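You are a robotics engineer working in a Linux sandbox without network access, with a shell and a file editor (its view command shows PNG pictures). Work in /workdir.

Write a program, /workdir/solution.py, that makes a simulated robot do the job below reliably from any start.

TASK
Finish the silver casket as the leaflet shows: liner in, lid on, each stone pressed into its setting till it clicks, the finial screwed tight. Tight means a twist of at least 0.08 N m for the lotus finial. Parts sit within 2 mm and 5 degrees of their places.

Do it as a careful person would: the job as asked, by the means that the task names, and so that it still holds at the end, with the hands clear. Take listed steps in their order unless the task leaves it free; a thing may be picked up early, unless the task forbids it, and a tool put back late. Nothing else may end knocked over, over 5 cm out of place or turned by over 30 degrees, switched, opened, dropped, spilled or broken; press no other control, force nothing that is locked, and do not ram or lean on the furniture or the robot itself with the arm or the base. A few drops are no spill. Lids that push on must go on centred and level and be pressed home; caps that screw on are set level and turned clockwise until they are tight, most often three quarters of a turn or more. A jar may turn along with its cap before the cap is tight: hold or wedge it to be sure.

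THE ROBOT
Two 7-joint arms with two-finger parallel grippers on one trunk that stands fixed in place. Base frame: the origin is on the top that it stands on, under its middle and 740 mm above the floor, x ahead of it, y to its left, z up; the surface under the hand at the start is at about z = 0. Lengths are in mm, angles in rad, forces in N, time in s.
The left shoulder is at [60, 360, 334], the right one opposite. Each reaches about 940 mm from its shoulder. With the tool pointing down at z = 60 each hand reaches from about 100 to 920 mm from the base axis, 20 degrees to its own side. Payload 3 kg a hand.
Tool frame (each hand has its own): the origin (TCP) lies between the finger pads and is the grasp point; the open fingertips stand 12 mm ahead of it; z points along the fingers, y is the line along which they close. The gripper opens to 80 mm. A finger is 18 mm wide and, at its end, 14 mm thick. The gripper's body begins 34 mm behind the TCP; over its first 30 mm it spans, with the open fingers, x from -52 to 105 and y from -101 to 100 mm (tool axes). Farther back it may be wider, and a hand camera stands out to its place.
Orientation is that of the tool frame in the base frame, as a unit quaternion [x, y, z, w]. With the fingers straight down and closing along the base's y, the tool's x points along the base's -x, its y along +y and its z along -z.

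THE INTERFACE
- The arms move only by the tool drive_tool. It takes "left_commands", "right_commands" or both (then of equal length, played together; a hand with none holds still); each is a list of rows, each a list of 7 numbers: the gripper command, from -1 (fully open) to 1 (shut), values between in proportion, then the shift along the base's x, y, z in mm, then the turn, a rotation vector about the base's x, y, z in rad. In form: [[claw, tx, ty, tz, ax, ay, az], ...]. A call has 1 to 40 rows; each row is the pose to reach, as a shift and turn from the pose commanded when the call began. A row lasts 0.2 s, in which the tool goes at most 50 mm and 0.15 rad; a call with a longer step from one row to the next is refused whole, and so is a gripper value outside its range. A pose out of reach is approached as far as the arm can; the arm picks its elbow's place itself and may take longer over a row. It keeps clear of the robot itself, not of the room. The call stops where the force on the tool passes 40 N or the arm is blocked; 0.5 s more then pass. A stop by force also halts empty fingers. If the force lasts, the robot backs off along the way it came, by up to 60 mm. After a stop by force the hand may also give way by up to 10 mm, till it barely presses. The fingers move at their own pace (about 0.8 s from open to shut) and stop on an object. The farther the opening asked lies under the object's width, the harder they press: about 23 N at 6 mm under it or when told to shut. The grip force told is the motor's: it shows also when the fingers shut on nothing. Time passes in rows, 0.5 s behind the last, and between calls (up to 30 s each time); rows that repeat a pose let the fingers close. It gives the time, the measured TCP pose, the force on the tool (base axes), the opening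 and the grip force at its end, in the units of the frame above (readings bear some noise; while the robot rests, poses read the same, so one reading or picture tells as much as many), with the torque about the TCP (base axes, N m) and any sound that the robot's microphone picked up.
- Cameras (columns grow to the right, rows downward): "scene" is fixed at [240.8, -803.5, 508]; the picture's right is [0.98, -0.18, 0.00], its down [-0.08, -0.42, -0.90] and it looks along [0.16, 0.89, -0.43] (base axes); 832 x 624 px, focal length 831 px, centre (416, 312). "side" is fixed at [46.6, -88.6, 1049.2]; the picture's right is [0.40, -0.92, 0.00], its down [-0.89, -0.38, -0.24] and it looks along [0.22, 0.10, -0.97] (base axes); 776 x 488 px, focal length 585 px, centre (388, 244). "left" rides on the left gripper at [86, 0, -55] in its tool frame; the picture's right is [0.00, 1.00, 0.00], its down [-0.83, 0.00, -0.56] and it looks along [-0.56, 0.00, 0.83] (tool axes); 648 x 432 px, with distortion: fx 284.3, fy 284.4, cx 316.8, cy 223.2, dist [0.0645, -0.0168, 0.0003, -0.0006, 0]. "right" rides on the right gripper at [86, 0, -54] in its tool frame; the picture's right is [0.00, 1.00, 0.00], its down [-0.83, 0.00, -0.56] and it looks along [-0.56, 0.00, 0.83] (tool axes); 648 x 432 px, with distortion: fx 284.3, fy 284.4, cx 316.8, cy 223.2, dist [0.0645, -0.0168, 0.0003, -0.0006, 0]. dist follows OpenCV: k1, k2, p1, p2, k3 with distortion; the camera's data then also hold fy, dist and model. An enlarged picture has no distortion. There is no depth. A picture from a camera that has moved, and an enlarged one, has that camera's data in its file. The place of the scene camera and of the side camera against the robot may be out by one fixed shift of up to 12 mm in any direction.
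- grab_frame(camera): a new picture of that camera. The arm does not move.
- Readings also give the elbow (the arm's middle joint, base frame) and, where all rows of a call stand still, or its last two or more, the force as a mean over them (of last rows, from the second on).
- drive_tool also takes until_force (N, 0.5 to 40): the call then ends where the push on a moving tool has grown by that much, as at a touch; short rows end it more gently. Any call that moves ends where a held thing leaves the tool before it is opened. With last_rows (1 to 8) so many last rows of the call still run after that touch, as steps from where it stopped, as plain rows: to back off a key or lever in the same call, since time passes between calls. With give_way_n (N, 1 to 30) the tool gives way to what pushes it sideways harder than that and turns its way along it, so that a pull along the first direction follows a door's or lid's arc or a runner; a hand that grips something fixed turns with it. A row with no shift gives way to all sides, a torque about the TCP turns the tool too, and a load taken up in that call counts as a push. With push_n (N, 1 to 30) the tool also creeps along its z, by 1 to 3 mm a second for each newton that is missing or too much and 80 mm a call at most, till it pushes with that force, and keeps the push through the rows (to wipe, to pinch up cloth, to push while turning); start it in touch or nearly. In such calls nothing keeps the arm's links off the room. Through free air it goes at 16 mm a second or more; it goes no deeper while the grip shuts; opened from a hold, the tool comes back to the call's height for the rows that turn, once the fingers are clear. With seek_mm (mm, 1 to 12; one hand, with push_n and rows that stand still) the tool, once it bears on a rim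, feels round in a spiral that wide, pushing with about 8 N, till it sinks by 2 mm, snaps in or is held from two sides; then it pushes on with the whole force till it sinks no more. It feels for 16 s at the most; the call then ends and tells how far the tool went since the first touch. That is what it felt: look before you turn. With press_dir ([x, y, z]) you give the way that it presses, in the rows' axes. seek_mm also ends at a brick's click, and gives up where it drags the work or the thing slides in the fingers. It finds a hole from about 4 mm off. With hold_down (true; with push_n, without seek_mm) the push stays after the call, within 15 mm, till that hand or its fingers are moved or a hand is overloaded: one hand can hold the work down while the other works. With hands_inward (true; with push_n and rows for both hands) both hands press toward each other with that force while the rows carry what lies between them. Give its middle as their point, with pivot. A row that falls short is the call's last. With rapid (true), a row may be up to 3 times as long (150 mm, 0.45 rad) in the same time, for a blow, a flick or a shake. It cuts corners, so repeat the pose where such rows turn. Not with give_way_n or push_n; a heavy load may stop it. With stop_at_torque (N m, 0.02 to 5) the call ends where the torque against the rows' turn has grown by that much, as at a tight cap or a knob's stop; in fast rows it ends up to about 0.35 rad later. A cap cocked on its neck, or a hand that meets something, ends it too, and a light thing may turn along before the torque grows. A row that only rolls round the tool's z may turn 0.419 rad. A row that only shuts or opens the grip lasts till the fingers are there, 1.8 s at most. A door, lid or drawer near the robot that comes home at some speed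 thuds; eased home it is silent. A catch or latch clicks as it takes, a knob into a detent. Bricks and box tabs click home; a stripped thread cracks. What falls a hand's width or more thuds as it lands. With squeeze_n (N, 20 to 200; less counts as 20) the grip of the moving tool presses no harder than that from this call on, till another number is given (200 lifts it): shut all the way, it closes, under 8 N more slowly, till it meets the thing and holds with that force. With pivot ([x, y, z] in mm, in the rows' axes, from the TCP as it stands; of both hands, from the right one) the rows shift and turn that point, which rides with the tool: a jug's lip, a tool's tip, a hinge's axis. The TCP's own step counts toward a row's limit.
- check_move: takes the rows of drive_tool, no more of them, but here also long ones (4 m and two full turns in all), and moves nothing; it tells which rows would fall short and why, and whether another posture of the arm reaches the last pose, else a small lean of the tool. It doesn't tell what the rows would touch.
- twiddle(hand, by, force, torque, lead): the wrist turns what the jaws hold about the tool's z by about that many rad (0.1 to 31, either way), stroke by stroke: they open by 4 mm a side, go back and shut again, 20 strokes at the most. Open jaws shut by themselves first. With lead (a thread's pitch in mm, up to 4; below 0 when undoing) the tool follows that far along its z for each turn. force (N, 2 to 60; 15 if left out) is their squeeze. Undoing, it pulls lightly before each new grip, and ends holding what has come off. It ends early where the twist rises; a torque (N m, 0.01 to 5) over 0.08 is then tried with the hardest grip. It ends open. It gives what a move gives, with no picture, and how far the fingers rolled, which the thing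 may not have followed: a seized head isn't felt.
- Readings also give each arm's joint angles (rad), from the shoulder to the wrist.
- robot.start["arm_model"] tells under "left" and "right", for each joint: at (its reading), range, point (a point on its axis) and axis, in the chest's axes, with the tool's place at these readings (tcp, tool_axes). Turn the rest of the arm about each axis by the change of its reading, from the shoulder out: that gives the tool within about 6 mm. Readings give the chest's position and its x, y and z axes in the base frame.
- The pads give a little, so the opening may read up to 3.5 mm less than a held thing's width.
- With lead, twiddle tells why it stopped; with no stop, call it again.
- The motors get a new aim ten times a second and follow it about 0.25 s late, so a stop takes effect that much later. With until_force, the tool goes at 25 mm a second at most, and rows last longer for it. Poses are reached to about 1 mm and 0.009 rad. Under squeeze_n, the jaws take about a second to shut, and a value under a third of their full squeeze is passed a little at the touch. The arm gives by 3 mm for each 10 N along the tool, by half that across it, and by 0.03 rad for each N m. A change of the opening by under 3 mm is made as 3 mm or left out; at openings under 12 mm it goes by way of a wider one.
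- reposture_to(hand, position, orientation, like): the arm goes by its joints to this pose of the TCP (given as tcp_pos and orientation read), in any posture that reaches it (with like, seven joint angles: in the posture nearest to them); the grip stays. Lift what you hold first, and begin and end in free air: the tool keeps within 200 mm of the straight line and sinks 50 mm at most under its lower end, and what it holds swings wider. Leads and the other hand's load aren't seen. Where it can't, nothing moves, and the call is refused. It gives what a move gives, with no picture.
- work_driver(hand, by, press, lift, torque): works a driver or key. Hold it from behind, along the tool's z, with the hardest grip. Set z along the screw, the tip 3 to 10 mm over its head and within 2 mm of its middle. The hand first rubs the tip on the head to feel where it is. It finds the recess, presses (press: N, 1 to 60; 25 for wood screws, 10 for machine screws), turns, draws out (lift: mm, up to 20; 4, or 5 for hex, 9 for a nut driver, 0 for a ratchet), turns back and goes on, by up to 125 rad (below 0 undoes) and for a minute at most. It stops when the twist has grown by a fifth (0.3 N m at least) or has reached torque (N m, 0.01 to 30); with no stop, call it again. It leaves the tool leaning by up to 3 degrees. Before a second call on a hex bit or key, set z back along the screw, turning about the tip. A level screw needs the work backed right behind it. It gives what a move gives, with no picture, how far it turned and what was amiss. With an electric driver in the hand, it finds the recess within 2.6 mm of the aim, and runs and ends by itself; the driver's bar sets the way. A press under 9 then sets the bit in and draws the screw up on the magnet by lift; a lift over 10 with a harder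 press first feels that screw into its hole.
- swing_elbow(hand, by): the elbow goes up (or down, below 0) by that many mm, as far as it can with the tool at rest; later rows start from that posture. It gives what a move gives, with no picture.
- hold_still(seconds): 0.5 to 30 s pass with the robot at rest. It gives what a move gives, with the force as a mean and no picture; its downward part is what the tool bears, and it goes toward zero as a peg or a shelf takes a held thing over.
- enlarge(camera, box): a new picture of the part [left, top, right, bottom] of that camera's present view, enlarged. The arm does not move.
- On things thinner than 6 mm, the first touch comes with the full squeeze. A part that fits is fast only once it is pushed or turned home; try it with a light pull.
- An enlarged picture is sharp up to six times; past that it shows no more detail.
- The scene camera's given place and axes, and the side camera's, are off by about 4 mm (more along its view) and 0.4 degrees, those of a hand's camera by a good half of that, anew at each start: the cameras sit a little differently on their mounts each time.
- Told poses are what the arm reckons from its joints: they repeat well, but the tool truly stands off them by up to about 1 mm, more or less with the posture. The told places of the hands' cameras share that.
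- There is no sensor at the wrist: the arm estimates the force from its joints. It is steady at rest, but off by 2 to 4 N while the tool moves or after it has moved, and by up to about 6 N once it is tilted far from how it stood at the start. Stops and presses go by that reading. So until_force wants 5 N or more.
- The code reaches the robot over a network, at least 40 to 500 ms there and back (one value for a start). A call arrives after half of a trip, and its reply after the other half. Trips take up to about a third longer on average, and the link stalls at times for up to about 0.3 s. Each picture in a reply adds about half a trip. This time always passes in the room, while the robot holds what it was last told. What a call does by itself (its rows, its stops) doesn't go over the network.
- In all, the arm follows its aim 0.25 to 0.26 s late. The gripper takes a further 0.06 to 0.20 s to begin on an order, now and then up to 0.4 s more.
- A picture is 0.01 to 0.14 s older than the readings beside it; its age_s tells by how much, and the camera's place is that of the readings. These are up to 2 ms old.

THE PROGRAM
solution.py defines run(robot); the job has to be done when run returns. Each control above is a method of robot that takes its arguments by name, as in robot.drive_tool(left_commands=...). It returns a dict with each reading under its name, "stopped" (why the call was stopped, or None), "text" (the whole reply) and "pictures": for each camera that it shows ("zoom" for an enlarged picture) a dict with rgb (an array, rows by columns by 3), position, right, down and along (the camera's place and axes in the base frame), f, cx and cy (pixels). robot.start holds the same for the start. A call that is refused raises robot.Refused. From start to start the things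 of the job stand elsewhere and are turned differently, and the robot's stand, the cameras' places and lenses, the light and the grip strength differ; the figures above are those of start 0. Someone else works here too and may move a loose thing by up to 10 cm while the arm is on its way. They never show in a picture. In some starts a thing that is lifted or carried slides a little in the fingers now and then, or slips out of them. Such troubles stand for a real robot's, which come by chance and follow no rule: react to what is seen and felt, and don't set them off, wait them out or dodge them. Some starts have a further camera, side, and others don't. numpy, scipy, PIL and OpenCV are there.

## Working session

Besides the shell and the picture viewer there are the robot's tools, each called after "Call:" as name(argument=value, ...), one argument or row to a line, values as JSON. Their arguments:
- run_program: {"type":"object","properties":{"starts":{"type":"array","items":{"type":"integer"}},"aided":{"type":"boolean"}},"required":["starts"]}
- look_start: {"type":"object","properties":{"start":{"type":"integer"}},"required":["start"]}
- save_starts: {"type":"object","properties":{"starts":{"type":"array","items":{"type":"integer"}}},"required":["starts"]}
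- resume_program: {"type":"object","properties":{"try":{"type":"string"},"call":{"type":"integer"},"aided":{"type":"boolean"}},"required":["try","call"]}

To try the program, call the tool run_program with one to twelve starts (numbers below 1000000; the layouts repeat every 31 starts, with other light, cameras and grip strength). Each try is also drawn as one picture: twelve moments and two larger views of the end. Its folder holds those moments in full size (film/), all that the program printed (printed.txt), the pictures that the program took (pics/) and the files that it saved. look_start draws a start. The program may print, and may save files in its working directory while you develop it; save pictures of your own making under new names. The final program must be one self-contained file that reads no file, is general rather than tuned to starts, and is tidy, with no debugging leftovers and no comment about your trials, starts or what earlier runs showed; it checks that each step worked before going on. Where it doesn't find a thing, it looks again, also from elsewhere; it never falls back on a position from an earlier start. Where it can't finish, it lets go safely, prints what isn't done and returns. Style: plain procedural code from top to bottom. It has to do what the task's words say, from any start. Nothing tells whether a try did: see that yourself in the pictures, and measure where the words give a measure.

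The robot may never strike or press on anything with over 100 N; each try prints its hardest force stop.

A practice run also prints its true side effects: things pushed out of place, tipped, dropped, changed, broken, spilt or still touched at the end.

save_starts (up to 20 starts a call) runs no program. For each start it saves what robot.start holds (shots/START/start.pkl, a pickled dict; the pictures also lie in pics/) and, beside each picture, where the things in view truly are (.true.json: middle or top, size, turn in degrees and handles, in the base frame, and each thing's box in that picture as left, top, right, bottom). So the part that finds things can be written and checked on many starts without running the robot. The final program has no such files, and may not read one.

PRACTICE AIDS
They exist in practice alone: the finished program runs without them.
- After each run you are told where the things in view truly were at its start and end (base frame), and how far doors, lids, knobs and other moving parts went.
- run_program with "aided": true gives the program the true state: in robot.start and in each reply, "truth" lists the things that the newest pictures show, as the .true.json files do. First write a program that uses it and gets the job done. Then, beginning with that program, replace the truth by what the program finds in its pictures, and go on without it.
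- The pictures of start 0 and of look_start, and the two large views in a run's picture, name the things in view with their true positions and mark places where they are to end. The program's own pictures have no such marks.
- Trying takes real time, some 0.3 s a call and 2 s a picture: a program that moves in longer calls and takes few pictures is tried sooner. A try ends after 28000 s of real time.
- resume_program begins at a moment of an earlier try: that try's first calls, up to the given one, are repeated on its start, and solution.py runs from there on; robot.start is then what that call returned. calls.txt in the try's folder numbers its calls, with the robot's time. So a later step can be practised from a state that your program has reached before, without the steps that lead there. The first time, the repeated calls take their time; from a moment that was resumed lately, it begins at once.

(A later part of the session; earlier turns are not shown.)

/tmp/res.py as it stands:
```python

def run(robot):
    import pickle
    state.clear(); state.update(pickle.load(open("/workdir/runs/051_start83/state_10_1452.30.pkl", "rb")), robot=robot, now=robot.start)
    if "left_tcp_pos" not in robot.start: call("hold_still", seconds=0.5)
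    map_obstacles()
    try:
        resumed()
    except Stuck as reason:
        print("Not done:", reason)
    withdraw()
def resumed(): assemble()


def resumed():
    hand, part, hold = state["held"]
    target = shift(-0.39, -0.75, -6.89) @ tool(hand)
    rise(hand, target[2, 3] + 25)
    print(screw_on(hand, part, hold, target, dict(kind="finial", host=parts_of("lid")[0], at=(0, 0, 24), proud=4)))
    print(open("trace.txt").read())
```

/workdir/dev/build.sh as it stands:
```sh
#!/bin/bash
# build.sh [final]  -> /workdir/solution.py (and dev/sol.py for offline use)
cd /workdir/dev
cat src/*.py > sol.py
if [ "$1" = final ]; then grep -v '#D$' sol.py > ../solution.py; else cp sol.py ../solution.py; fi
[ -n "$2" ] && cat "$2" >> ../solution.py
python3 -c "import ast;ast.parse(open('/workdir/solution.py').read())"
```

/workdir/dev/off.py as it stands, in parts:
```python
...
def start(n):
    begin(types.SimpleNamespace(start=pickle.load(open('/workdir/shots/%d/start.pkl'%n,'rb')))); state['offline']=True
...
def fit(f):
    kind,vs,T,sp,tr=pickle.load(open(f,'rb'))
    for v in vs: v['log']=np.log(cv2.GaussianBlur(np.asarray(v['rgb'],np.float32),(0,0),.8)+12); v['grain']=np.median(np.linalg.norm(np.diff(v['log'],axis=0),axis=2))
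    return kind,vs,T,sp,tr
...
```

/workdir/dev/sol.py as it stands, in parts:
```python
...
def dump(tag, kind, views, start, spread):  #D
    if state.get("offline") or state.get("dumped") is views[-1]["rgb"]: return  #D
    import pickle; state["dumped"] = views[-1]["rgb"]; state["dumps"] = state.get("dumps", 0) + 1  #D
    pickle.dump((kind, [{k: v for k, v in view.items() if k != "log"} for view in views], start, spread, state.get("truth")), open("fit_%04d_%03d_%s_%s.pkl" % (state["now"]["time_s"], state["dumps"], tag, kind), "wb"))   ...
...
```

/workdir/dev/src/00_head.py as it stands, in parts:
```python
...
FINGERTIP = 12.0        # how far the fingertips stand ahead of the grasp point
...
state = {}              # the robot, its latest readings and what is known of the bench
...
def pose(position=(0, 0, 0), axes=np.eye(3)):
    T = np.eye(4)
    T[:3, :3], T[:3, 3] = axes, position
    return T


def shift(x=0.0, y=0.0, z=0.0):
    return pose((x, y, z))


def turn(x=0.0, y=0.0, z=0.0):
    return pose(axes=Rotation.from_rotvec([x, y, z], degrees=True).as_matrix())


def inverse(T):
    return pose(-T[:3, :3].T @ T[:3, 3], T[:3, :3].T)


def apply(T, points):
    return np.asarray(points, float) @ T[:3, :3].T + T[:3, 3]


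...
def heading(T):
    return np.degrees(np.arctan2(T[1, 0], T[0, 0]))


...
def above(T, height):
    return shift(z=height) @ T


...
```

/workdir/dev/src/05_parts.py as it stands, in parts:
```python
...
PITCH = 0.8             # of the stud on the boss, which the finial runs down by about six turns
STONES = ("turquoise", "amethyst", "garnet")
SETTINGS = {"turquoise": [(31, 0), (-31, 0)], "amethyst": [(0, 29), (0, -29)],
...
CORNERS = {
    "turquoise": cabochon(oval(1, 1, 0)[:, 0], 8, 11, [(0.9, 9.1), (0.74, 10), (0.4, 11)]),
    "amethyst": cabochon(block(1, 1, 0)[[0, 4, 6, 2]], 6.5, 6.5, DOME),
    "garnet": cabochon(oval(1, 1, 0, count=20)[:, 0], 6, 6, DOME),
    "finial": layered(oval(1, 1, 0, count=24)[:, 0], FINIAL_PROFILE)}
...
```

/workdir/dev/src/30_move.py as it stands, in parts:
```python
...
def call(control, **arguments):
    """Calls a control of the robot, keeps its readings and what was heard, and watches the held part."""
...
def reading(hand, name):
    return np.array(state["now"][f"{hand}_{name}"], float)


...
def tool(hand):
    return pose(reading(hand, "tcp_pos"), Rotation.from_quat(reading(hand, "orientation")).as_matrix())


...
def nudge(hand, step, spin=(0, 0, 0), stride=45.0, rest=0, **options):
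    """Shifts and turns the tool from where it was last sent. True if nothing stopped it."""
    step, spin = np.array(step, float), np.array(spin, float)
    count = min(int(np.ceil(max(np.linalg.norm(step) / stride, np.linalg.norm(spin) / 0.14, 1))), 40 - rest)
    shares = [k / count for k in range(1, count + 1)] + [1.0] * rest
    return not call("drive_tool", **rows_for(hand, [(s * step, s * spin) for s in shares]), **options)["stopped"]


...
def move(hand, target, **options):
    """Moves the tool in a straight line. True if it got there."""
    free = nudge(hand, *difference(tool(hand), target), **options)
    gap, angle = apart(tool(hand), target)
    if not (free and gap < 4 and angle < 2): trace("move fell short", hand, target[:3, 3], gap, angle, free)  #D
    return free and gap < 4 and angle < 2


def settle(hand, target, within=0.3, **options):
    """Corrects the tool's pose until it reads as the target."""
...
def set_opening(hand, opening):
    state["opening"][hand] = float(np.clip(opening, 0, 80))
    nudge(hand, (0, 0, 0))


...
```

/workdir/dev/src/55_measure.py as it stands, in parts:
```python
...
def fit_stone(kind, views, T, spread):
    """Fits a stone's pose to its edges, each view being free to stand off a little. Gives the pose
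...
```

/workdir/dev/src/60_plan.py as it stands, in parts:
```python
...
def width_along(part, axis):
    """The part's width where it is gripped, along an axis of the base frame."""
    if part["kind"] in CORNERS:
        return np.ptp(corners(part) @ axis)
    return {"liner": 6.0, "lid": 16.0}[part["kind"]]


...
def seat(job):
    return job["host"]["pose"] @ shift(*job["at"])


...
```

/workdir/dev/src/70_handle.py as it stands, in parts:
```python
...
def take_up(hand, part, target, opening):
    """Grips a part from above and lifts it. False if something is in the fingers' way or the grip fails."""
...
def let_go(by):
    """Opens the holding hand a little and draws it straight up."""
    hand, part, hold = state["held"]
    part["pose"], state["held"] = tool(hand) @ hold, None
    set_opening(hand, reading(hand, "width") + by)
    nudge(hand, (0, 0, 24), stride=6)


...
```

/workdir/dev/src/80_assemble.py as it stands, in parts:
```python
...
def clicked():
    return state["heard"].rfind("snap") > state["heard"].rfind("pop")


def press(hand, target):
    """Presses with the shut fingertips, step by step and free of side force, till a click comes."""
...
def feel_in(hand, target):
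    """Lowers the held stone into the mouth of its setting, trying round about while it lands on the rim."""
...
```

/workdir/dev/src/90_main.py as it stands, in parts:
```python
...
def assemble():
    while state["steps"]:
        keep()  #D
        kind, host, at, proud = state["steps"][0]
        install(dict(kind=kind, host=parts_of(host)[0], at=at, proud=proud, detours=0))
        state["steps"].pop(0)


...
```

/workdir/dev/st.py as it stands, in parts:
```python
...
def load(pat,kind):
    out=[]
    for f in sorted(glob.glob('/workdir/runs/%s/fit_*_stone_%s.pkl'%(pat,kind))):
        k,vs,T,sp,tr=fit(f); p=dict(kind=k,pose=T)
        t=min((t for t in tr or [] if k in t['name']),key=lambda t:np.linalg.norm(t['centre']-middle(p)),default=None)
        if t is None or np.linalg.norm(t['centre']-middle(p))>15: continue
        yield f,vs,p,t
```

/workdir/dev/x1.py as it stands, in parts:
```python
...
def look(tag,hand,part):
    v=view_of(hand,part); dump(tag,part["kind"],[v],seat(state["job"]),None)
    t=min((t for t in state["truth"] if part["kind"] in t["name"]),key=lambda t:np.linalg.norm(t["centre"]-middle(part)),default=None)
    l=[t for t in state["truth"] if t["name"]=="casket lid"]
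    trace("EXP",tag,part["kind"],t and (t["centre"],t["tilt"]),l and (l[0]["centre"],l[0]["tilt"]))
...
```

```bash
cd /workdir/dev; cat > _b.py <<'E'
from off import *
start(7)
w=lambda a,p=180:(a+p/2)%p-p/2
rows=[]
for f in sorted(glob.glob('/workdir/runs/0[45]*/fit_*held_turquoise.pkl')):
    kind,vs,T,sp,tr=fit(f)
    if not tr: continue
    near=[t for t in tr if 'turquoise' in t['name'] and np.linalg.norm(np.array(t['centre'])-apply(T,(0,0,5.5)))<5]
    if not near: continue
    t=near[0]
    F,s=fit_stone(kind,vs,T,[0.8,0.8,0.4,0.3,0.3,6])
    H=inverse(vs[0]['tool'])@T
    # final: next dump that has this stone set
    fs=sorted(glob.glob(os.path.dirname(f)+'/fit_*.pkl')); later=fs[fs.index(f)+1:]
    fin=None
    for g in later:
        if 'held_turq' in g: break
        tr2=pickle.load(open(g,'rb'))[4] or []
        lid=[u for u in tr2 if u['name']=='casket lid']
        st=[u for u in tr2 if 'turquoise' in u['name'] and 60<u['centre'][2]<63 and np.hypot(*(np.array(u['centre'])-t['centre'])[:2])<12]
        if lid and st: fin=w(st[0]['yaw']-lid[0]['yaw']); break
    lid0=[u for u in tr if u['name']=='casket lid']
    rows.append((f.split('/')[-2],os.path.basename(f)[4:8],w(t['yaw']-heading(T)),w(heading(F)-heading(T)),s.mean(),fin,H[:3,3]))
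    print(rows[-1][0],rows[-1][1],'true-exp %.1f fit-exp %.1f q %.2f'%rows[-1][2:5],'final',None if fin is None else round(fin,1),H[:3,3],flush=True)
pickle.dump(rows,open('/tmp/rows.pkl','wb'))
E
time python3 _b.py
```

```text
045_start49 0487 true-exp -0.1 fit-exp -1.6 q 0.98 final 0.0 [-0.1  -0.02 14.54]
045_start49 0897 true-exp -0.2 fit-exp -0.4 q 0.98 final -1.0 [ 0.47  0.01 14.75]
045_start51 0518 true-exp -0.5 fit-exp -0.5 q 0.95 final -1.0 [ 0.12  0.02 14.61]
045_start52 0263 true-exp -0.8 fit-exp 0.4 q 0.98 final -1.0 [-0.66  0.01 14.84]
045_start53 0459 true-exp 0.4 fit-exp -0.7 q 0.97 final -2.0 [ 0.32  0.01 14.84]
045_start53 0866 true-exp 0.4 fit-exp -0.1 q 0.95 final 0.0 [-0.05 -0.01 14.93]
045_start54 0359 true-exp 0.5 fit-exp -0.5 q 0.98 final -1.0 [-0.14 -0.   14.88]
045_start54 0595 true-exp 0.2 fit-exp 0.1 q 1.00 final 0.0 [ 0.29  0.01 14.48]
045_start55 0304 true-exp -0.2 fit-exp -1.4 q 0.98 final -1.0 [ 0.48  0.   14.32]
045_start56 0334 true-exp 0.5 fit-exp 0.5 q 0.95 final 0.0 [-0.43 -0.   14.63]
045_start56 0621 true-exp 0.6 fit-exp 0.7 q 0.98 final 0.0 [-0.37 -0.01 14.59]
045_start57 0354 true-exp 0.6 fit-exp -1.8 q 0.95 final -1.0 [-0.13 -0.01 14.86]
045_start57 0790 true-exp -0.3 fit-exp 0.3 q 0.99 final 0.0 [-0.31  0.03 14.87]
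047_start60 0292 true-exp -26.1 fit-exp -26.3 q 0.95 final None [ 0.34  0.01 14.44]
047_start60 0469 true-exp 0.0 fit-exp -1.8 q 0.92 final -1.0 [-0.04 -0.   14.72]
047_start60 0595 true-exp 0.2 fit-exp 0.4 q 0.98 final 1.0 [ 0.56 -0.02 14.22]
047_start61 0420 true-exp -0.2 fit-exp -1.3 q 0.96 final 0.0 [ 0.28  0.01 14.26]
047_start61 0620 true-exp -0.4 fit-exp 0.2 q 0.96 final 0.0 [ 0.21 -0.01 14.49]
047_start62 0482 true-exp 0.1 fit-exp 0.6 q 0.97 final -2.0 [-0.54  0.01 14.21]
047_start62 0558 true-exp -0.0 fit-exp 1.7 q 0.97 final 0.0 [-0.02  0.01 14.79]
047_start63 0400 true-exp 0.0 fit-exp -1.1 q 0.94 final 0.0 [-0.04 -0.   14.67]
047_start63 0509 true-exp 0.3 fit-exp 0.4 q 0.94 final 0.0 [ 0.03  0.01 14.27]
047_start64 0402 true-exp 0.4 fit-exp 0.2 q 0.92 final 0.0 [ 0.06  0.   14.86]
047_start64 0573 true-exp 0.5 fit-exp 0.4 q 0.96 final 0.0 [-0.23  0.01 14.73]
047_start65 0425 true-exp -0.5 fit-exp -0.1 q 0.96 final 0.0 [ 0.34 -0.01 14.66]
047_start65 0604 true-exp -0.6 fit-exp 0.4 q 0.95 final -2.0 [-0.16 -0.01 14.68]
047_start66 0361 true-exp -0.2 fit-exp -0.4 q 0.99 final 0.0 [ 0.5  -0.01 14.76]
047_start66 0455 true-exp 0.0 fit-exp 0.6 q 0.98 final 0.0 [-0.78  0.   14.51]
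047_start67 0300 true-exp -0.4 fit-exp 0.4 q 0.96 final 3.0 [-0.22  0.01 14.68]
047_start67 0400 true-exp 0.5 fit-exp -0.7 q 0.98 final 0.0 [ 0.37 -0.04 14.71]
048_start67 0297 true-exp 0.5 fit-exp -4.9 q 0.93 final None [-0.34 -0.01 14.69]
048_start67 0413 true-exp 0.2 fit-exp -0.7 q 0.94 final None [-0.21  0.   14.76]
048_start67 0462 true-exp 0.3 fit-exp -1.4 q 0.93 final None [-0.31 -0.01 14.56]
048_start67 0523 true-exp -0.1 fit-exp -2.2 q 0.94 final None [-0.41 -0.01 14.35]
048_start67 0584 true-exp 0.1 fit-exp -0.8 q 0.93 final None [-0.09 -0.   14.41]
048_start67 0699 true-exp 0.7 fit-exp -1.0 q 0.96 final None [ 0.42 -0.   15.35]
048_start67 0814 true-exp -0.1 fit-exp 1.9 q 0.91 final 4.0 [ 0.34  0.03 14.36]
048_start67 0930 true-exp -0.2 fit-exp 0.6 q 0.99 final None [ 0.   -0.01 14.61]
048_start67 1042 true-exp -0.2 fit-exp 0.8 q 0.98 final 0.0 [ 0.48  0.02 14.54]
049_start68 0462 true-exp 0.5 fit-exp -0.6 q 0.95 final -1.0 [-0.53 -0.   14.9 ]
049_start68 0790 true-exp 0.6 fit-exp 0.5 q 0.95 final None [-0.05  0.   14.6 ]
049_start68 1017 true-exp 5.5 fit-exp 5.7 q 0.95 final 4.0 [ 0.25 -0.   15.08]
049_start69 0422 true-exp 0.2 fit-exp -0.8 q 0.98 final 0.0 [-0.42 -0.   14.12]
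049_start69 0591 true-exp -0.1 fit-exp -0.1 q 0.94 final 0.0 [ 0.11 -0.   14.71]
049_start70 0326 true-exp -0.4 fit-exp -1.4 q 0.96 final 0.0 [-0.23 -0.   14.47]
049_start70 0408 true-exp -0.5 fit-exp 0.0 q 0.98 final 0.0 [-0.27  0.03 14.71]
049_start71 0258 true-exp -0.1 fit-exp -1.5 q 0.93 final 0.0 [ 0.04  0.   14.47]
049_start71 0354 true-exp 0.2 fit-exp -0.3 q 0.98 final 0.0 [-0.14  0.02 14.48]
049_start72 0594 true-exp -0.0 fit-exp 0.3 q 0.97 final 0.0 [-0.13  0.01 14.64]
049_start72 0750 true-exp -0.2 fit-exp -0.4 q 0.98 final 0.0 [-0.06 -0.03 14.31]
049_start73 0354 true-exp 0.0 fit-exp -0.9 q 0.97 final -3.0 [ 0.18 -0.02 14.78]
049_start73 0517 true-exp 29.8 fit-exp 29.0 q 0.96 final None [-0.   -0.   14.96]
049_start73 0700 true-exp -0.1 fit-exp 0.2 q 0.99 final 0.0 [ 0.11 -0.01 14.94]
049_start74 0385 true-exp -0.3 fit-exp -0.2 q 0.99 final 3.0 [ 0.29  0.02 14.67]
049_start74 0511 true-exp -0.0 fit-exp -0.5 q 0.95 final 1.0 [-0.08 -0.   14.73]
049_start76 0338 true-exp -0.2 fit-exp 0.1 q 0.93 final -1.0 [-0.48 -0.01 14.95]
049_start76 0464 true-exp -0.2 fit-exp -1.2 q 0.92 final -1.0 [ 0.26 -0.01 14.61]
051_start77 0533 true-exp 3.9 fit-exp 4.8 q 0.98 final None [-0.07  0.01 14.36]
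051_start77 0701 true-exp 0.5 fit-exp 0.6 q 0.96 final 0.0 [-0.08 -0.   14.5 ]
051_start77 0810 true-exp -0.2 fit-exp 0.3 q 0.99 final 0.0 [ 0.1  -0.02 14.45]
051_start78 0290 true-exp 11.9 fit-exp 11.0 q 0.97 final None [ 0.14 -0.01 14.31]
051_start78 0354 true-exp 0.3 fit-exp -1.1 q 0.97 final None [ 0.35 -0.01 14.81]
051_start78 0405 true-exp -0.1 fit-exp -0.6 q 0.97 final -1.0 [ 0.19 -0.   14.75]
051_start78 0511 true-exp -0.1 fit-exp -0.0 q 0.98 final 1.0 [-0.3   0.01 14.83]
051_start79 0353 true-exp 0.3 fit-exp 0.7 q 0.99 final 0.0 [ 0.21  0.02 14.69]
051_start79 0422 true-exp -0.8 fit-exp 0.6 q 0.95 final 0.0 [ 0.19  0.02 14.52]
051_start80 0560 true-exp -12.6 fit-exp -14.1 q 0.97 final None [-0.4  -0.   14.61]
051_start80 0625 true-exp 0.0 fit-exp -1.8 q 0.97 final -1.0 [-0.2  0.  14.1]
051_start80 0747 true-exp 0.2 fit-exp 0.6 q 0.94 final 0.0 [ 0.3  -0.   14.39]
051_start81 0291 true-exp 0.0 fit-exp 0.3 q 0.90 final 1.0 [ 0.01 -0.01 14.7 ]
051_start81 0443 true-exp 0.5 fit-exp -0.8 q 0.94 final 0.0 [-0.02 -0.02 14.95]
051_start82 0383 true-exp 0.2 fit-exp -0.0 q 0.94 final -1.0 [-0.1   0.01 14.78]
051_start82 0561 true-exp -11.0 fit-exp -10.8 q 0.98 final None [-0.    0.02 14.58]
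051_start82 0624 true-exp -0.3 fit-exp -0.4 q 0.97 final 0.0 [ 0.42 -0.01 14.6 ]
051_start83 0467 true-exp -0.2 fit-exp -0.0 q 0.87 final -3.0 [ 0.24  0.01 14.89]
051_start83 0572 true-exp -1.5 fit-exp -0.3 q 0.98 final 0.0 [-0.28  0.01 14.31]
051_start84 0370 true-exp 0.2 fit-exp -1.0 q 0.97 final -3.0 [-0.46  0.   14.71]
051_start84 0464 true-exp 0.0 fit-exp -0.2 q 0.96 final 0.0 [ 0.04  0.   14.46]
056_start106 0264 true-exp -0.2 fit-exp -0.9 q 1.00 final 0.0 [ 0.16  0.   14.26]
056_start106 0386 true-exp 0.0 fit-exp 0.6 q 0.99 final 0.0 [-0.02 -0.   15.1 ]
056_start121 0794 true-exp 31.8 fit-exp 30.2 q 0.83 final None [-0.39 -0.   15.09]
056_start121 0900 true-exp -0.1 fit-exp -0.8 q 0.96 final 0.0 [ 0.13  0.   14.55]
056_start121 1134 true-exp -28.4 fit-exp -29.9 q 0.93 final None [ 0.38 -0.02 14.5 ]
056_start121 1490 true-exp 0.4 fit-exp -0.1 q 0.94 final 1.0 [ 0.35 -0.02 14.75]
056_start85 0376 true-exp 0.2 fit-exp -1.1 q 0.96 final 0.0 [-0.66 -0.03 14.62]
056_start85 0478 true-exp -0.1 fit-exp 2.1 q 0.95 final 1.0 [ 0.39 -0.01 14.46]
056_start86 0260 true-exp 0.3 fit-exp 0.4 q 0.95 final -2.0 [ 0.19  0.03 14.47]
056_start86 0399 true-exp 0.3 fit-exp 0.4 q 0.95 final -3.0 [-0.2  -0.01 14.68]
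056_start87 0389 true-exp -0.5 fit-exp -1.0 q 0.92 final 0.0 [ 0.09 -0.   14.49]
056_start87 0512 true-exp -0.1 fit-exp 0.2 q 0.95 final 0.0 [-0.14 -0.02 14.55]
056_start88 0372 true-exp 0.1 fit-exp 0.8 q 0.95 final 1.0 [-0.15  0.02 14.55]
056_start88 0487 true-exp 0.4 fit-exp 1.1 q 0.96 final 0.0 [ 0.31  0.02 14.25]
056_start89 0340 true-exp 0.2 fit-exp 0.1 q 0.97 final 1.0 [-0.08  0.01 14.35]
056_start89 0479 true-exp 0.0 fit-exp 0.8 q 0.97 final 0.0 [ 0.52 -0.   14.38]
056_start91 0284 true-exp 0.2 fit-exp -0.8 q 0.97 final -1.0 [-0.2   0.02 14.56]
056_start91 0424 true-exp -0.7 fit-exp -1.5 q 0.98 final 0.0 [-0.24 -0.01 14.78]
real	0m11.666s
user	0m11.230s
sys	0m0.316s
```

```bash
cd /workdir; for p in "047_start67 300" "049_start73 354" "049_start74 385" "051_start83 467" "051_start84 370" "056_start86 399" "056_start86 260" "056_start87 389" "056_start87 512" "051_start79 353"; do set -- $p; echo "== $p"; awk -v a=$2 -F'[][]' '$2>=a-1 && $2<=a+50' runs/$1/trace.txt | grep -i "turq\|stone down\|press\|truth" | head -22 | cut -c1-130; done
```

```text
== 047_start67 300
[301]    truth err lid [-1.14  0.07 -0.09] yaw 0.35 tilt 0
[301] in hand turquoise slid -0.71
[312] stone down (0, 0, 0) [0.52 0.16 2.03] [ 2.1 -4.5  0.9]
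[326]   press [-0.16  0.24  2.31] [0.1 0.6 0. ]
[327]   press [-0.36  0.34  1.51] [-0.2  0.4  0.3]
[329]   press [-0.36  0.44  1.21] [0.  0.1 2.9]
[330]   press [-0.26  0.54  1.01] [-0.4 -0.7  6.3]
[332]   press [-0.26  0.54  1.01] [-0.6 -0.6  6.5]
[334]   press [-0.26  0.64  1.01] [-1.2 -1.8  9.1]
[335]   press [0.14 0.54 0.91] [-1.8 -0.4 11.6]
[337]   press [-0.06  0.44  0.71] [-0.2 -0.4 13.3]
[338]   press [-0.06  0.54 -0.29] [-2.7 -0.8 15.1]
[338] pressed True [-0.06  0.54 -0.29] [-2.7 -0.8 15.1]
[340] plan turquoise [ 218.  -172.    13.5] ('l', 1.0, True, 180, 0, 0, 32)
== 049_start73 354
[355]    truth err lid [-0.89  0.28  0.01] yaw 0.1 tilt 0
[355] in hand turquoise slid 0.27
[368] stone down (0, 0, 0) [ 0.35 -0.09  1.09] [-1.2 -2.   1.2]
[382]   press [-0.07  0.4   2.27] [-0.2  0.4  0.7]
[384]   press [-0.07  0.3   1.47] [0.  0.4 1.5]
[385]   press [0.03 0.5  1.37] [-0.3  0.3  3.9]
[387]   press [0.23 0.7  1.27] [-0.4 -0.6  6.3]
[389]   press [0.33 0.8  1.17] [-0.9 -2.   9.1]
[391]   press [0.33 0.6  1.07] [-0.1  0.2 10.2]
[392]   press [0.33 0.7  1.07] [ 0.4 -2.7 13.4]
[394]   press [0.43 0.5  1.07] [-0.7 -1.9 14.7]
[396]   press [0.43 0.7  0.17] [-0.8 -1.4 15.2]
[396] pressed True [0.43 0.7  0.17] [-0.8 -1.4 15.2]
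[397] plan turquoise [ 222.  -268.     5.5] ('l', 7.9, True, 180, 0, 0, 32)
== 049_start74 385
[385]    truth err lid [-1.11  0.56  0.18] yaw 0.12 tilt 0
[385] in hand turquoise slid -0.47
[397] stone down (0, 0, 0) [ 0.1  -0.07  1.82] [ 2.5 -1.   0.7]
[405]   press [-0.12 -0.37  2.39] [ 1.1 -0.4  0.4]
[407]   press [-0.12 -0.27  1.49] [ 1.6 -0.3  0.7]
[409]   press [-0.12 -0.17  1.29] [ 1.6 -0.3  3. ]
[410]   press [-0.02  0.03  1.29] [ 1.4 -1.3  5. ]
[412]   press [-0.02  0.13  1.19] [ 0.9 -2.5  7.2]
[414]   press [ 0.08 -0.17  1.09] [ 0.4 -0.4  8.6]
[415]   press [0.18 0.03 1.09] [-1.  -3.  11.2]
[417]   press [ 0.18 -0.07  0.99] [-0.2 -1.7 12.4]
[418]   press [ 0.08 -0.07  0.99] [-0.4 -2.5 14.4]
[420]   press [-0.02 -0.07 -0.01] [-0.8 -3.8 15.2]
[420] pressed True [-0.02 -0.07 -0.01] [-0.8 -3.8 15.2]
[422] plan turquoise [264.  136.   13.5] ('r', 4.3, False, 90, 0, 0, 26)
== 051_start83 467
[467]    truth err lid [-1.04 -0.85  0.1 ] yaw -0.23 tilt 0
[467] in hand turquoise turned 1.71 slid 0.17
[480] stone down (0, 0, 0) [0.32 0.61 1.64] [1.2 2.5 3.4]
[494]   press [ 0.13 -0.14  1.83] [ 0.7 -0.3  2.3]
[496]   press [ 0.23 -0.14  1.73] [ 0.6 -0.9  4.6]
[497]   press [0.33 0.16 1.63] [ 0.4 -1.   6.8]
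[499]   press [ 0.13 -0.14  1.53] [1.1 0.  8.4]
[501]   press [0.33 0.26 1.43] [-0.3 -2.4 11.7]
[502]   press [0.33 0.16 1.33] [ 0.2 -1.3 13.5]
[504]   press [ 0.23 -0.04  1.03] [ 0.  -2.2 15.8]
[506]   press [ 0.23 -0.04  0.93] [-0.1 -2.  16. ]
[508]   press [-0.07  0.26  0.43] [-0.5 -1.9 17.2]
[508] pressed True [-0.07  0.26  0.43] [-0.5 -1.9 17.2]
[509] plan turquoise [ 384.  -226.     5.5] ('l', 5.3, False, 270, 0, 0, 26)
== 051_start84 370
[371]    truth err lid [-0.52  0.78  0.05] yaw 0.26 tilt 0
[371] in hand turquoise turned 1.32 slid -0.51
[382] stone down (0, 0, 0) [0.19 0.37 1.4 ] [ 1.1 -0.5 -0.3]
[394]   press [0.29 0.31 2.8 ] [-1.  -0.3 -1.1]
[396]   press [0.59 0.31 1.7 ] [-1.3 -1.  -1.3]
[398]   press [0.19 0.31 1.6 ] [ 0.1 -1.4  1.7]
[399]   press [0.39 0.31 1.5 ] [-0.5 -2.8  3.8]
[401]   press [0.19 0.01 1.4 ] [ 0.4 -1.6  5.4]
[402]   press [0.39 0.11 1.3 ] [-0.8 -1.8  7.2]
[404]   press [0.19 0.41 1.2 ] [-0.2 -1.9  9.2]
[406]   press [ 0.09 -0.09  1.2 ] [-0.2 -1.2 10.8]
[407]   press [-0.01 -0.29  0.4 ] [-0.4 -3.4 12. ]
[407] pressed True [-0.01 -0.29  0.4 ] [-0.4 -3.4 12. ]
[408] plan turquoise [114.  182.    5.5] ('r', 7.3, False, 345, 30, 30, 31)
== 056_start86 399
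[400]    truth err lid [-1.53  0.41  0.2 ] yaw -0.04 tilt 0
[400] in hand turquoise turned 1.0 slid -0.52
[412] stone down (0, 0, 0) [0.16 0.1  2.98] [ 1.1 -1.   6.1]
[421] stone down [1. 0. 0.] [1.06 0.7  1.78] [0.4 3.8 1.8]
[434]   press [ 0.35 -0.2   1.75] [-0.8  0.   0.2]
[436]   press [ 0.45 -0.2   1.65] [-0.9 -0.5  2.8]
[437]   press [ 0.45 -0.    1.55] [-1.3 -1.   5.4]
[439]   press [0.35 0.2  1.45] [ 0.6 -1.   7.6]
[440]   press [0.45 0.2  1.35] [-2.6 -0.6  9.9]
[442]   press [0.15 0.3  1.15] [-0.3 -2.   9.9]
[444]   press [-0.05 -0.    0.45] [ 0.  -0.7 11. ]
[444] pressed True [-0.05 -0.    0.45] [ 0.  -0.7 11. ]
== 056_start86 260
[261]    truth err lid [-1.31  0.45  0.13] yaw -0.15 tilt 0
[261] in hand turquoise turned 1.28 slid -0.21
[272] stone down (0, 0, 0) [ 0.49 -0.15  0.96] [ 0.9 -0.4  1.1]
[284]   press [ 0.03 -0.16  2.34] [-0.5  0.  -0.2]
[286]   press [ 0.03 -0.16  1.54] [-2.1 -0.4  2.9]
[288]   press [ 0.03 -0.16  1.54] [-0.6 -1.   5. ]
[290]   press [ 0.03 -0.16  1.44] [-0.8 -1.7  7.2]
[291]   press [ 0.13 -0.06  1.34] [-1.2 -2.6  9.7]
[293]   press [ 0.13 -0.16  1.24] [-1.5 -0.1 11.3]
[294]   press [ 0.23 -0.26  1.14] [-1.8 -1.1 13.7]
[296]   press [ 0.03 -0.06  0.34] [ 0.  -0.5 13.3]
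[296] pressed True [ 0.03 -0.06  0.34] [ 0.  -0.5 13.3]
[297] plan turquoise [358.   30.    5.5] ('r', 5.3, False, 360, 20, 20, 32)
[309] stone turquoise [354.06  28.01   0.36 112.39   0.54] [(1, 39, 0.99), (175, 20, 0.87), (61, -26, 0.6), (1, 27, 0.99), (175, 8
[309]    truth err turquoise [ 0.04  0.96 -0.14] yaw 0.39 tilt 0
[309] plan turquoise [354.04  27.96   5.86] ('r', 7.2, False, 7, 10, 10, 27)
== 056_start87 389
[389]    truth err lid [ 0.99  0.06 -0.34] yaw -0.06 tilt 0
[389] in hand turquoise turned 0.9 slid 0.37
[404] stone down (0, 0, 0) [-0.51 -0.47  1.79] [-0.7 -1.1  2.9]
[421]   press [0.09 0.23 2.78] [ 0.4 -0.2  0.5]
[423]   press [ 0.19 -0.07  1.78] [-0.5 -0.1  0.8]
[425]   press [ 0.19 -0.07  1.68] [-0.6 -0.9  2.7]
[427]   press [-0.21 -0.17  1.58] [-0.4  0.   5.3]
[429]   press [-0.21  0.13  1.58] [-1.3 -2.4  6.5]
[431]   press [-0.01  0.03  1.48] [-1.4 -1.3  8. ]
[433]   press [-0.01  0.03  1.48] [-0.2 -1.9  9.9]
[435]   press [-0.01  0.13  1.38] [-0.3 -2.5 12. ]
[437]   press [-0.21 -0.07  0.48] [-0.9 -0.8 13.2]
[437] pressed True [-0.21 -0.07  0.48] [-0.9 -0.8 13.2]
[439] plan turquoise [426.   92.    5.5] ('r', 0.3, True, 360, 0, 0, 32)
== 056_start87 512
[513]    truth err lid [ 0.76 -0.48 -0.15] yaw -0.0 tilt 0
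[513] in hand turquoise turned 0.83 slid -0.06
[528] stone down (0, 0, 0) [-0.54  0.53  1.78] [-0.1 -0.7  3.5]
[546]   press [ 0.44 -0.32  2.43] [0.7 2.  0.1]
[548]   press [ 0.34 -0.52  1.83] [ 0.9  2.  -0.8]
[550]   press [0.14 0.28 1.73] [-0.1 -0.8  1.3]
[552]   press [0.14 0.28 1.63] [-0.5 -0.9  3.5]
[554]   press [0.14 0.28 1.63] [-1.  -2.   5.9]
[556]   press [0.14 0.28 1.53] [-1.3 -3.   8. ]
[558]   press [0.04 0.28 1.43] [0.8 0.5 9.9]
[560]   press [0.14 0.38 1.33] [ 0.7 -0.4 12.4]
[562]   press [ 0.24 -0.12  0.33] [ 0.1 -2.1 14.1]
[562] pressed True [ 0.24 -0.12  0.33] [ 0.1 -2.1 14.1]
== 051_start79 353
[353]    truth err lid [-0.98 -1.4  -0.56] yaw -0.07 tilt 0
[353] in hand turquoise turned 1.49 slid 0.89
[365] stone down (0, 0, 0) [-0.36 -0.22  1.55] [-0.1  0.   1.2]
[373]   press [-0.04  0.19  1.94] [-0.1  0.2 -1. ]
[374]   press [0.06 0.29 1.74] [0.6 1.1 1.3]
[376]   press [0.16 0.59 1.64] [0.3 0.8 3.4]
[378]   press [0.36 0.39 1.54] [0.2 1.  5.2]
[379]   press [0.36 0.59 1.64] [ 0.7 -1.6  7.8]
[381]   press [0.56 0.49 1.54] [-0.9 -0.8  9.9]
[382]   press [0.36 0.49 0.64] [-0.4 -2.5 11.1]
[382] pressed True [0.36 0.49 0.64] [-0.4 -2.5 11.1]
[384] plan turquoise [364.   40.    5.5] ('r', 3.4, True, 180, 0, 0, 32)
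[398] stone turquoise [363.18  35.01   0.09 178.83   0.33] [(0, 40, 0.98), (176, 0, 0.73), (84, -31, 0.5), (1, 28, 0.98), (176, -1
[398]    truth err turquoise [ 0.16 -1.96 -0.41] yaw -0.17 tilt 0
[398] plan turquoise [363.16  35.04   5.59] ('r', 3.5, True, 179, 0, 0, 32)
```

```bash
cd /workdir; cp solution.py dev/final_060.py; cat dev/resume.sh; cat dev/x12.py | head -40; sed -n 76,132p dev/src/80_assemble.py; sed -n 28,46p dev/src/90_main.py; ls runs/056_start87/state_*; grep -n "turq" runs/056_start87/trace.txt | head -12 | cut -c1-140
```

```text
#!/bin/bash
# resume.sh RUN STEP [extra] -> builds solution.py that resumes at the kept state of that step; prints call number
f=$(ls /workdir/runs/$1/state_$(printf %02d $2)_*.pkl | sort -t_ -k4 -n | ${PICK:-head -1}); t=$(basename $f .pkl | cut -d_ -f3)
cat > /tmp/res.py <<F

def run(robot):
    import pickle
    state.clear(); state.update(pickle.load(open("$f", "rb")), robot=robot, now=robot.start)
    if "left_tcp_pos" not in robot.start: call("hold_still", seconds=0.5)
    map_obstacles()
    try:
        resumed()
    except Stuck as reason:
        print("Not done:", reason)
    withdraw()
def resumed(): assemble()
F
[ -n "$3" ] && cat $3 >> /tmp/res.py
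/workdir/dev/build.sh dev /tmp/res.py
echo "time $t"; grep -n "" /workdir/runs/$1/calls.txt | python3 -c "
import sys,re
t=$t; L=[l for l in sys.stdin]
for l in L:
    m=re.search(r'(\d+\.\d+) s',l)
    if m and abs(float(m.group(1))-t)<.6: print(l[:110].rstrip())"


def run(robot):
    begin(robot)
    prepare()
    casket = parts_of("casket")[0]
    lid = dict(kind="lid", pose=casket["pose"] @ shift(z=46), set=True, score=1)
    leaf = [t for t in robot.start["truth"] if t["name"].endswith("leaflet") and abs(t["centre"][1] - casket["pose"][1, 3]) < 200][0]
    L = shift(*leaf["centre"][:2]) @ turn(z=leaf["yaw"] + 90)
    C = casket["pose"]
    cases = [("garnet", apply(L, (-96 - 7, y, 0))) for y in (35, -60, 100)] + [("garnet", apply(C, (80 + 6.8, 10, 0)))]
    for kind, at in cases:
        try:
            part = parts_of(kind)[0]
            job = dict(kind=kind, host=lid, at=(*SETTINGS[kind][0], 10), proud=1.5, detours=0)
            job["ease"], job["setter"], job["tilt"] = easiest_placing(part, job)
            real = part["pose"]
            part["pose"] = shift(at[0], at[1], 0)
            wall = best_plan(part, job)
            part["pose"] = real
            if not wall: print("no plan at", at); continue
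            hand = wall["hand"]
            for part in parts_of(kind):
                real = part["pose"]
                map_obstacles(without=part)
                T = shift(real[0, 3] - at[0], real[1, 3] - at[1], round(middle(part)[2] / 8 - 0.6) * 8) @ wall["tool"]
                q, c = postures(hand, [above(T, 45)])
                if lean(real) < 8 and np.isfinite(c[0] + body_crowding([T])[0] + finger_crowding([T], wall["opening"], True)[0]) and travel(hand, T, q[0], 45): break
            else:
                print("hook cannot", at); continue
            look_from_above(hand, part); real = part["pose"]
            T = shift(real[0, 3] - at[0], real[1, 3] - at[1], real[2, 3]) @ wall["tool"]
            if not take_up(hand, part, T, wall["opening"]): print("hook grip failed"); survey(); continue
            if not travel(hand, wall["tool"], wall["q"], 25): put_down(job, 0); continue
            settle(hand, above(wall["tool"], 20))
            print("placing touched", lower(hand, 19.7, stride=1.5, force=7), difference(wall["tool"], tool(hand))[0])
            let_go(by=10)
            survey()
            part = min(parts_of(kind), key=lambda p: np.linalg.norm(middle(p) - at))
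            plan = approach(part, job)
        if not look_from_above(hand, part):
            return False
    return np.abs(part["pose"][:3, 3] - seat(job)[:3, 3]).max() < 2.5 and lean(part["pose"]) < 1.5


def clicked():
    return state["heard"].rfind("snap") > state["heard"].rfind("pop")


def press(hand, target):
    """Presses with the shut fingertips, step by step and free of side force, till a click comes."""
    set_opening(hand, 0)
    move(hand, above(target, 10), stride=8)
    settle(hand, above(target, 7))
    idle = reading(hand, "ft_force")
    nudge(hand, (0, 0, -5), stride=0.8, rest=2)
    for _ in range(20):
        force = reading(hand, "ft_force") - idle
        trace("  press", difference(target, tool(hand))[0], force)  #D
        if clicked() or force[2] > 33 or tool(hand)[2, 3] < target[2, 3] - 3:
            break
        if not nudge(hand, (0.12 * force[0], 0.12 * force[1], -1), stride=0.5, rest=2):
            break
    trace("pressed", clicked(), difference(target, tool(hand))[0], reading(hand, "ft_force") - idle)  #D
    nudge(hand, (0, 0, 33), stride=10)


def feel_in(hand, target):
    """Lowers the held stone into the mouth of its setting, trying round about while it lands on the rim."""
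    move(hand, above(target, 10), stride=8)
    for aside in [(0, 0, 0), *oval(1, 1, 0, count=6)[[0, 3, 1, 4, 2, 5], 0], (0, 0, 0)]:
        rise(hand, target[2, 3] + 8)
        settle(hand, shift(*aside) @ above(target, 6), within=0.25)
        idle = reading(hand, "ft_force")
        nudge(hand, (0, 0, -5), stride=0.8, rest=2)
        trace("stone down", aside, difference(target, tool(hand))[0], reading(hand, "ft_force") - idle)  #D
        if tool(hand)[2, 3] < target[2, 3] + 2.2 or reading(hand, "ft_force")[2] < idle[2] + 3.5:
            break


def set_stone(hand, part, target, job):
    """Stands a stone in the mouth of its setting and presses it home. True if it clicked in;
    otherwise the hand takes it out again."""
    state["heard"], hold = "", state["held"][2]
    feel_in(hand, target)
    let_go(by=6)
    top = seat(job)[:3, 3] + (0, 0, CORNERS[part["kind"]][:, 2].max())
    press(hand, pose(top, target[:3, :3]) @ shift(z=-FINGERTIP))
    if clicked():
        part["pose"] = target @ hold
        return True
    take_up(hand, part, above(target, 1.3), width_along(part, target[:3, 1]) + 8)
    return False


def twist(hand, by):
    """Turns the finial with the fingers. Gives how far they rolled and why they stopped."""

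def prepare():
    """Calibrates the hand cameras, maps the bench and makes sure of the casket's place."""
    for hand in HANDS:
        hand_back_off(hand)
    for hand in HANDS:
        calibrate(hand)
    for _ in range(4):
        survey()
        for casket in parts_of("casket"):
            if inspect(casket):
                return
            state["missing"].append(("casket", middle(casket)))
            casket["set"] = False
    raise Stuck("the casket is not to be seen")


def assemble():
    while state["steps"]:
runs/056_start87/state_00_111.60.pkl
runs/056_start87/state_01_201.70.pkl
runs/056_start87/state_02_278.00.pkl
runs/056_start87/state_03_438.80.pkl
runs/056_start87/state_04_563.80.pkl
runs/056_start87/state_05_735.60.pkl
runs/056_start87/state_06_887.00.pkl
runs/056_start87/state_07_989.70.pkl
runs/056_start87/state_08_1187.80.pkl
runs/056_start87/state_09_1360.20.pkl
runs/056_start87/state_10_1460.30.pkl
runs/056_start87/state_10_1595.20.pkl
33:[278] plan turquoise [210.  290.    5.5] ('r', 9.2, False, 165, -20, -20, 31)
34:[297] stone turquoise [ 214.02  290.14    0.01 -112.8     0.45] [(0, 39, 0.99), (177, -5, 0.67), (66, -9, 0.65), (1, 27, 0.99), (177, -16
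35:[297]    truth err turquoise [ 1.04  0.1  -0.49] yaw 0.2 tilt 0
36:[297] plan turquoise [214.04 290.1    5.51] ('r', 8.3, False, 157, -20, -20, 26)
37:[318] gripped turquoise width 14.0 off [-0.25 -0.27 -0.59]
40:[339] plan turquoise [420.76 -69.65   5.5 ] ('r', 0.1, True, 90, 0, 0, 32)
41:[360] stone turquoise [420.22 -70.12   0.21 -90.39   0.49] [(0, 40, 0.98), (176, 5, 0.75), (83, -23, 0.55), (1, 28, 0.98), (176, -7, 0.74
42:[360]    truth err turquoise [ 1.23 -0.07 -0.29] yaw -0.39 tilt 0
43:[360] plan turquoise [420.23 -70.07   5.71] ('r', 0.2, True, 90, 0, 0, 32)
44:[374] gripped turquoise width 20.4 off [-0.12  0.09 -0.15]
47:[389] in hand turquoise turned 0.9 slid 0.37
60:[439] plan turquoise [426.   92.    5.5] ('r', 0.3, True, 360, 0, 0, 32)
```

```bash
cd /workdir; cat > dev/x13.py <<'E'
def tell(tag, hand, job):
    call("grab_frame", camera=hand)
    lid = [t for t in state["truth"] if t["name"] == "casket lid"]
    st = [t for t in state["truth"] if "turq" in t["name"] and np.hypot(*(np.array(t["centre"]) - seat(job)[:3, 3])[:2]) < 8]
    print(tag, [(t["centre"], t["yaw"], t["tilt"]) for t in st], [(t["centre"], t["yaw"]) for t in lid], "tool", round(heading(tool(hand)), 1), repr(state["heard"][-40:]))
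OFFS = [7, -10]
def set_stone(hand, part, target, job):
    state["heard"], hold = "", state["held"][2]
    off = OFFS.pop(0) if OFFS else 0
    print("offset", off)
    target = shift(*seat(job)[:3, 3]) @ turn(z=off) @ shift(*-seat(job)[:3, 3]) @ target
    feel_in(hand, target)
    tell("in mouth", hand, job)
    let_go(by=6)
    tell("let go", hand, job)
    top = seat(job)[:3, 3] + (0, 0, CORNERS[part["kind"]][:, 2].max())
    press(hand, pose(top, target[:3, :3]) @ shift(z=-FINGERTIP))
    set_opening(hand, 30)
    tell("pressed", hand, job)
    if clicked():
        part["pose"] = target @ hold
        return True
    take_up(hand, part, above(target, 1.3), width_along(part, target[:3, 1]) + 8)
    return False
def resumed():
    state["steps"] = state["steps"][:2]
    assemble()
def withdraw(): pass
E
dev/resume.sh 056_start87 2 /workdir/dev/x13.py
```

```text
time 278.00
149:149 278.0 s drive_tool
150:150 278.4 s enlarge
```

Call:
resume_program(
  try="056_start87",
  call=149,
  aided=true,
)

```text
start 87: the program ran to its end; ended at 706 s after 259 calls; force stops 0; side effects: none; picture: runs/061_start87/film.png
truly, at the start (base frame, mm): velvet liner middle [401.0, 204.0, 14.0], turned -93.0 degrees; casket lid middle [322.0, 333.0, 16.0], turned 180.0 degrees; oval turquoise middle [213.0, 290.0, 6.0], turned -113.0 degrees; oval turquoise middle [424.0, 95.0, 6.0], turned -167.0 degrees; square amethyst middle [360.0, 113.0, 5.0], turned 155.0 degrees; square amethyst middle [93.0, -113.0, 5.0], turned 81.0 degrees; round garnet middle [150.0, 130.0, 5.0], turned -116.0 degrees; round garnet middle [354.0, 80.0, 5.0], turned 33.0 degrees; round garnet middle [352.0, -138.0, 5.0], turned -96.0 degrees; lotus finial middle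 [240.0, -96.0, 19.0], turned 165.0 degrees; leaflet middle [583.0, 240.0, 133.0], turned -91.0 degrees; sorting board middle [283.0, -25.0, 4.0], turned -90.0 degrees; hand file middle [309.0, 684.0, 8.0], turned 8.0 degrees; silver casket middle [263.0, 160.0, 32.0], turned -90.0 degrees; leaflet middle [594.0, 830.0, 133.0], turned -90.0 degrees
truly, at the end (base frame, mm): velvet liner middle [264.0, 160.0, 30.0], turned 90.0 degrees; casket lid middle [264.0, 159.0, 62.0], turned 90.0 degrees; oval turquoise middle [264.0, 190.0, 62.0], turned -93.0 degrees; oval turquoise middle [264.0, 128.0, 62.0], turned -90.0 degrees; square amethyst middle [360.0, 113.0, 5.0], turned 155.0 degrees; square amethyst middle [93.0, -113.0, 5.0], turned 81.0 degrees; round garnet middle [150.0, 130.0, 5.0], turned -116.0 degrees; round garnet middle [354.0, 80.0, 5.0], turned 33.0 degrees; round garnet middle [352.0, -138.0, 5.0], turned -96.0 degrees; lotus finial middle [240.0, -96.0, 19.0], turned 165.0 degrees; silver casket middle [264.0, 159.0, 32.0], turned -90.0 degrees; sorting board middle [283.0, -25.0, 4.0], turned -90.0 degrees; leaflet middle [583.0, 240.0, 133.0], turned -91.0 degrees; file tray middle [130.0, 790.0, 7.0], turned -90.0 degrees; hand file middle [309.0, 684.0, 8.0], turned 8.0 degrees
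offset 7
in mouth [([264.0, 192.0, 63.0], -83.0, 0)] [([264.0, 161.0, 62.0], 90.0)] tool -83.1 ''
let go [([264.0, 192.0, 63.0], -84.0, 1)] [([264.0, 161.0, 62.0], 90.0)] tool -83.1 ''
pressed [([264.0, 192.0, 62.0], -93.0, 0)] [([264.0, 161.0, 62.0], 90.0)] tool -83.1 'snap'
offset -10
in mouth [([265.0, 130.0, 63.0], -99.0, 0)] [([264.0, 160.0, 62.0], 90.0)] tool -99.8 ''
let go [([264.0, 129.0, 63.0], -96.0, 1)] [([264.0, 160.0, 62.0], 90.0)] tool -99.8 ''
pressed [([263.0, 128.0, 63.0], -92.0, 0)] [([264.0, 159.0, 62.0], 90.0)] tool -100.0 ''
offset 0
in mouth [([265.0, 128.0, 63.0], -90.0, 0)] [([264.0, 159.0, 62.0], 90.0)] tool -90.2 ''
let go [([265.0, 128.0, 63.0], -90.0, 0)] [([264.0, 159.0, 62.0], 90.0)] tool -90.1 ''
pressed [([264.0, 128.0, 62.0], -90.0, 0)] [([264.0, 159.0, 62.0], 90.0)] tool -90.2 'snap'
```

```bash
cd /workdir; grep "press\|stone down" runs/061_start87/trace.txt | cut -c1-100; cat > dev/x13.py <<'E'
def tell(tag, hand, job):
    call("grab_frame", camera=hand)
    lid = [t for t in state["truth"] if t["name"] == "casket lid"]
    st = [t for t in state["truth"] if "turq" in t["name"] and np.hypot(*(np.array(t["centre"]) - seat(job)[:3, 3])[:2]) < 8]
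    return "%s: %s" % (tag, [(int(t["centre"][2]), int((t["yaw"] - lid[0]["yaw"] + 90) % 180 - 90), t["tilt"]) for t in st])
OFFS = [5, -5]
def press(hand, target, job):
    out = []
    set_opening(hand, 0)
    out.append(tell("shut", hand, job))
    move(hand, above(target, 10), stride=8)
    settle(hand, above(target, 7))
    idle = reading(hand, "ft_force")
    nudge(hand, (0, 0, -5), stride=0.8, rest=2)
    for _ in range(20):
        force = reading(hand, "ft_force") - idle
        out.append(tell("%.0f" % force[2], hand, job))
        if clicked() or force[2] > 33 or tool(hand)[2, 3] < target[2, 3] - 3:
            break
        if not nudge(hand, (0.12 * force[0], 0.12 * force[1], -1), stride=0.5, rest=2):
            break
    nudge(hand, (0, 0, 33), stride=10)
    print(*out)
def set_stone(hand, part, target, job):
    state["heard"], hold = "", state["held"][2]
    off = OFFS.pop(0) if OFFS else 0
    print("offset", off)
    target = shift(*seat(job)[:3, 3]) @ turn(z=off) @ shift(*-seat(job)[:3, 3]) @ target
    feel_in(hand, target)
    print(tell("in mouth", hand, job))
    let_go(by=6)
    top = seat(job)[:3, 3] + (0, 0, CORNERS[part["kind"]][:, 2].max())
    press(hand, pose(top, target[:3, :3]) @ shift(z=-FINGERTIP), job)
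    print(tell("pressed", hand, job), clicked())
    if clicked():
        part["pose"] = target @ hold
        return True
    take_up(hand, part, above(target, 1.3), width_along(part, target[:3, 1]) + 8)
    return False
def resumed():
    state["steps"] = state["steps"][:2]
    assemble()
def withdraw(): pass
E
dev/resume.sh 056_start87 2 /workdir/dev/x13.py
```

```text
[395] stone down (0, 0, 0) [-0.33 -0.53  1.57] [-1.  -2.3  1.8]
[413]   press [-0.08  0.08  2.54] [ 0.5  1.1 -0.5]
[415]   press [-0.08  0.28  1.74] [-0.3  0.4  2.2]
[417]   press [-0.18  0.38  1.64] [-0.3 -1.   4.7]
[419]   press [0.02 0.28 1.54] [-0.6  0.7  5.6]
[421]   press [0.12 0.48 1.44] [-1.1 -3.   8.5]
[423]   press [0.12 0.38 1.44] [-0.9 -1.1  8.1]
[425]   press [0.12 0.38 1.34] [-1.4 -1.6 10.2]
[427]   press [0.02 0.48 1.24] [ 0.1 -2.  11.6]
[429]   press [0.22 0.28 1.24] [-1.1 -0.8 13.5]
[431]   press [-0.08  0.48  0.34] [-0.6 -3.3 15.4]
[431] pressed True [-0.08  0.48  0.34] [-0.6 -3.3 15.4]
[518] stone down (0, 0, 0) [-0.34  0.4   1.9 ] [0.  1.5 1.7]
[537]   press [-0.56  0.24  2.48] [ 0.1 -0.4  0. ]
[539]   press [-0.46  0.34  1.98] [ 0.4 -0.7  1.2]
[541]   press [-0.46  0.64  1.68] [ 0.1 -1.4  2.5]
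[543]   press [-0.46  0.54  1.68] [-0.1 -0.3  3.9]
[545]   press [-0.46  0.54  1.68] [-0.1 -0.5  6.2]
[547]   press [-0.46  0.54  1.58] [-0.6 -1.5  8.4]
[549]   press [-0.36  0.64  1.58] [-1.1 -2.3 10.9]
[551]   press [-0.36  0.74  1.58] [-1.4 -3.2 13.3]
[553]   press [-0.46  0.64  1.58] [-1.8 -2.  14.9]
[555]   press [-0.46  0.64  1.48] [-1.8 -2.6 17.1]
[557]   press [-0.56  0.64  1.48] [ 0.  -3.4 19. ]
[559]   press [-0.56  0.64  1.48] [-0.4 -1.6 20.5]
[561]   press [-0.56  0.64  1.48] [-0.7 -2.6 23. ]
[563]   press [-0.56  0.64  1.38] [-1.1 -3.6 25.3]
[565]   press [-0.56  0.74  1.38] [-1.4 -2.1 26.7]
[567]   press [-0.56  0.74  1.38] [-1.7 -3.1 29.4]
[569]   press [-0.56  0.74  1.38] [-2.1 -4.  31.7]
[571]   press [-0.56  0.74  1.38] [-2.3 -2.3 33.1]
[571] pressed False [-0.56  0.74  1.38] [-2.3 -2.3 33.1]
[667] stone down (0, 0, 0) [-0.53 -0.15  1.53] [-1.1 -0.5  4.6]
[685]   press [-0.04  0.03  2.98] [ 1.  -0.8  0.5]
[687]   press [-0.14  0.13  1.78] [ 1.1 -0.9 -0.1]
[689]   press [-0.14  0.23  1.78] [ 0.6 -1.4  1.8]
[691]   press [-0.14  0.23  1.68] [ 0.3 -2.6  4.1]
[693]   press [-0.04  0.23  1.58] [ 0.2 -1.   5.3]
[695]   press [-0.04  0.23  1.48] [-0.3 -1.4  7.8]
[697]   press [0.06 0.33 1.38] [-0.9 -2.6 10.1]
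[699]   press [0.06 0.43 1.28] [-1.3 -3.3 12.7]
[701]   press [-0.04 -0.17  0.58] [-2.6 -1.8 12.8]
[701] pressed True [-0.04 -0.17  0.58] [-2.6 -1.8 12.8]
time 278.00
149:149 278.0 s drive_tool
150:150 278.4 s enlarge
```

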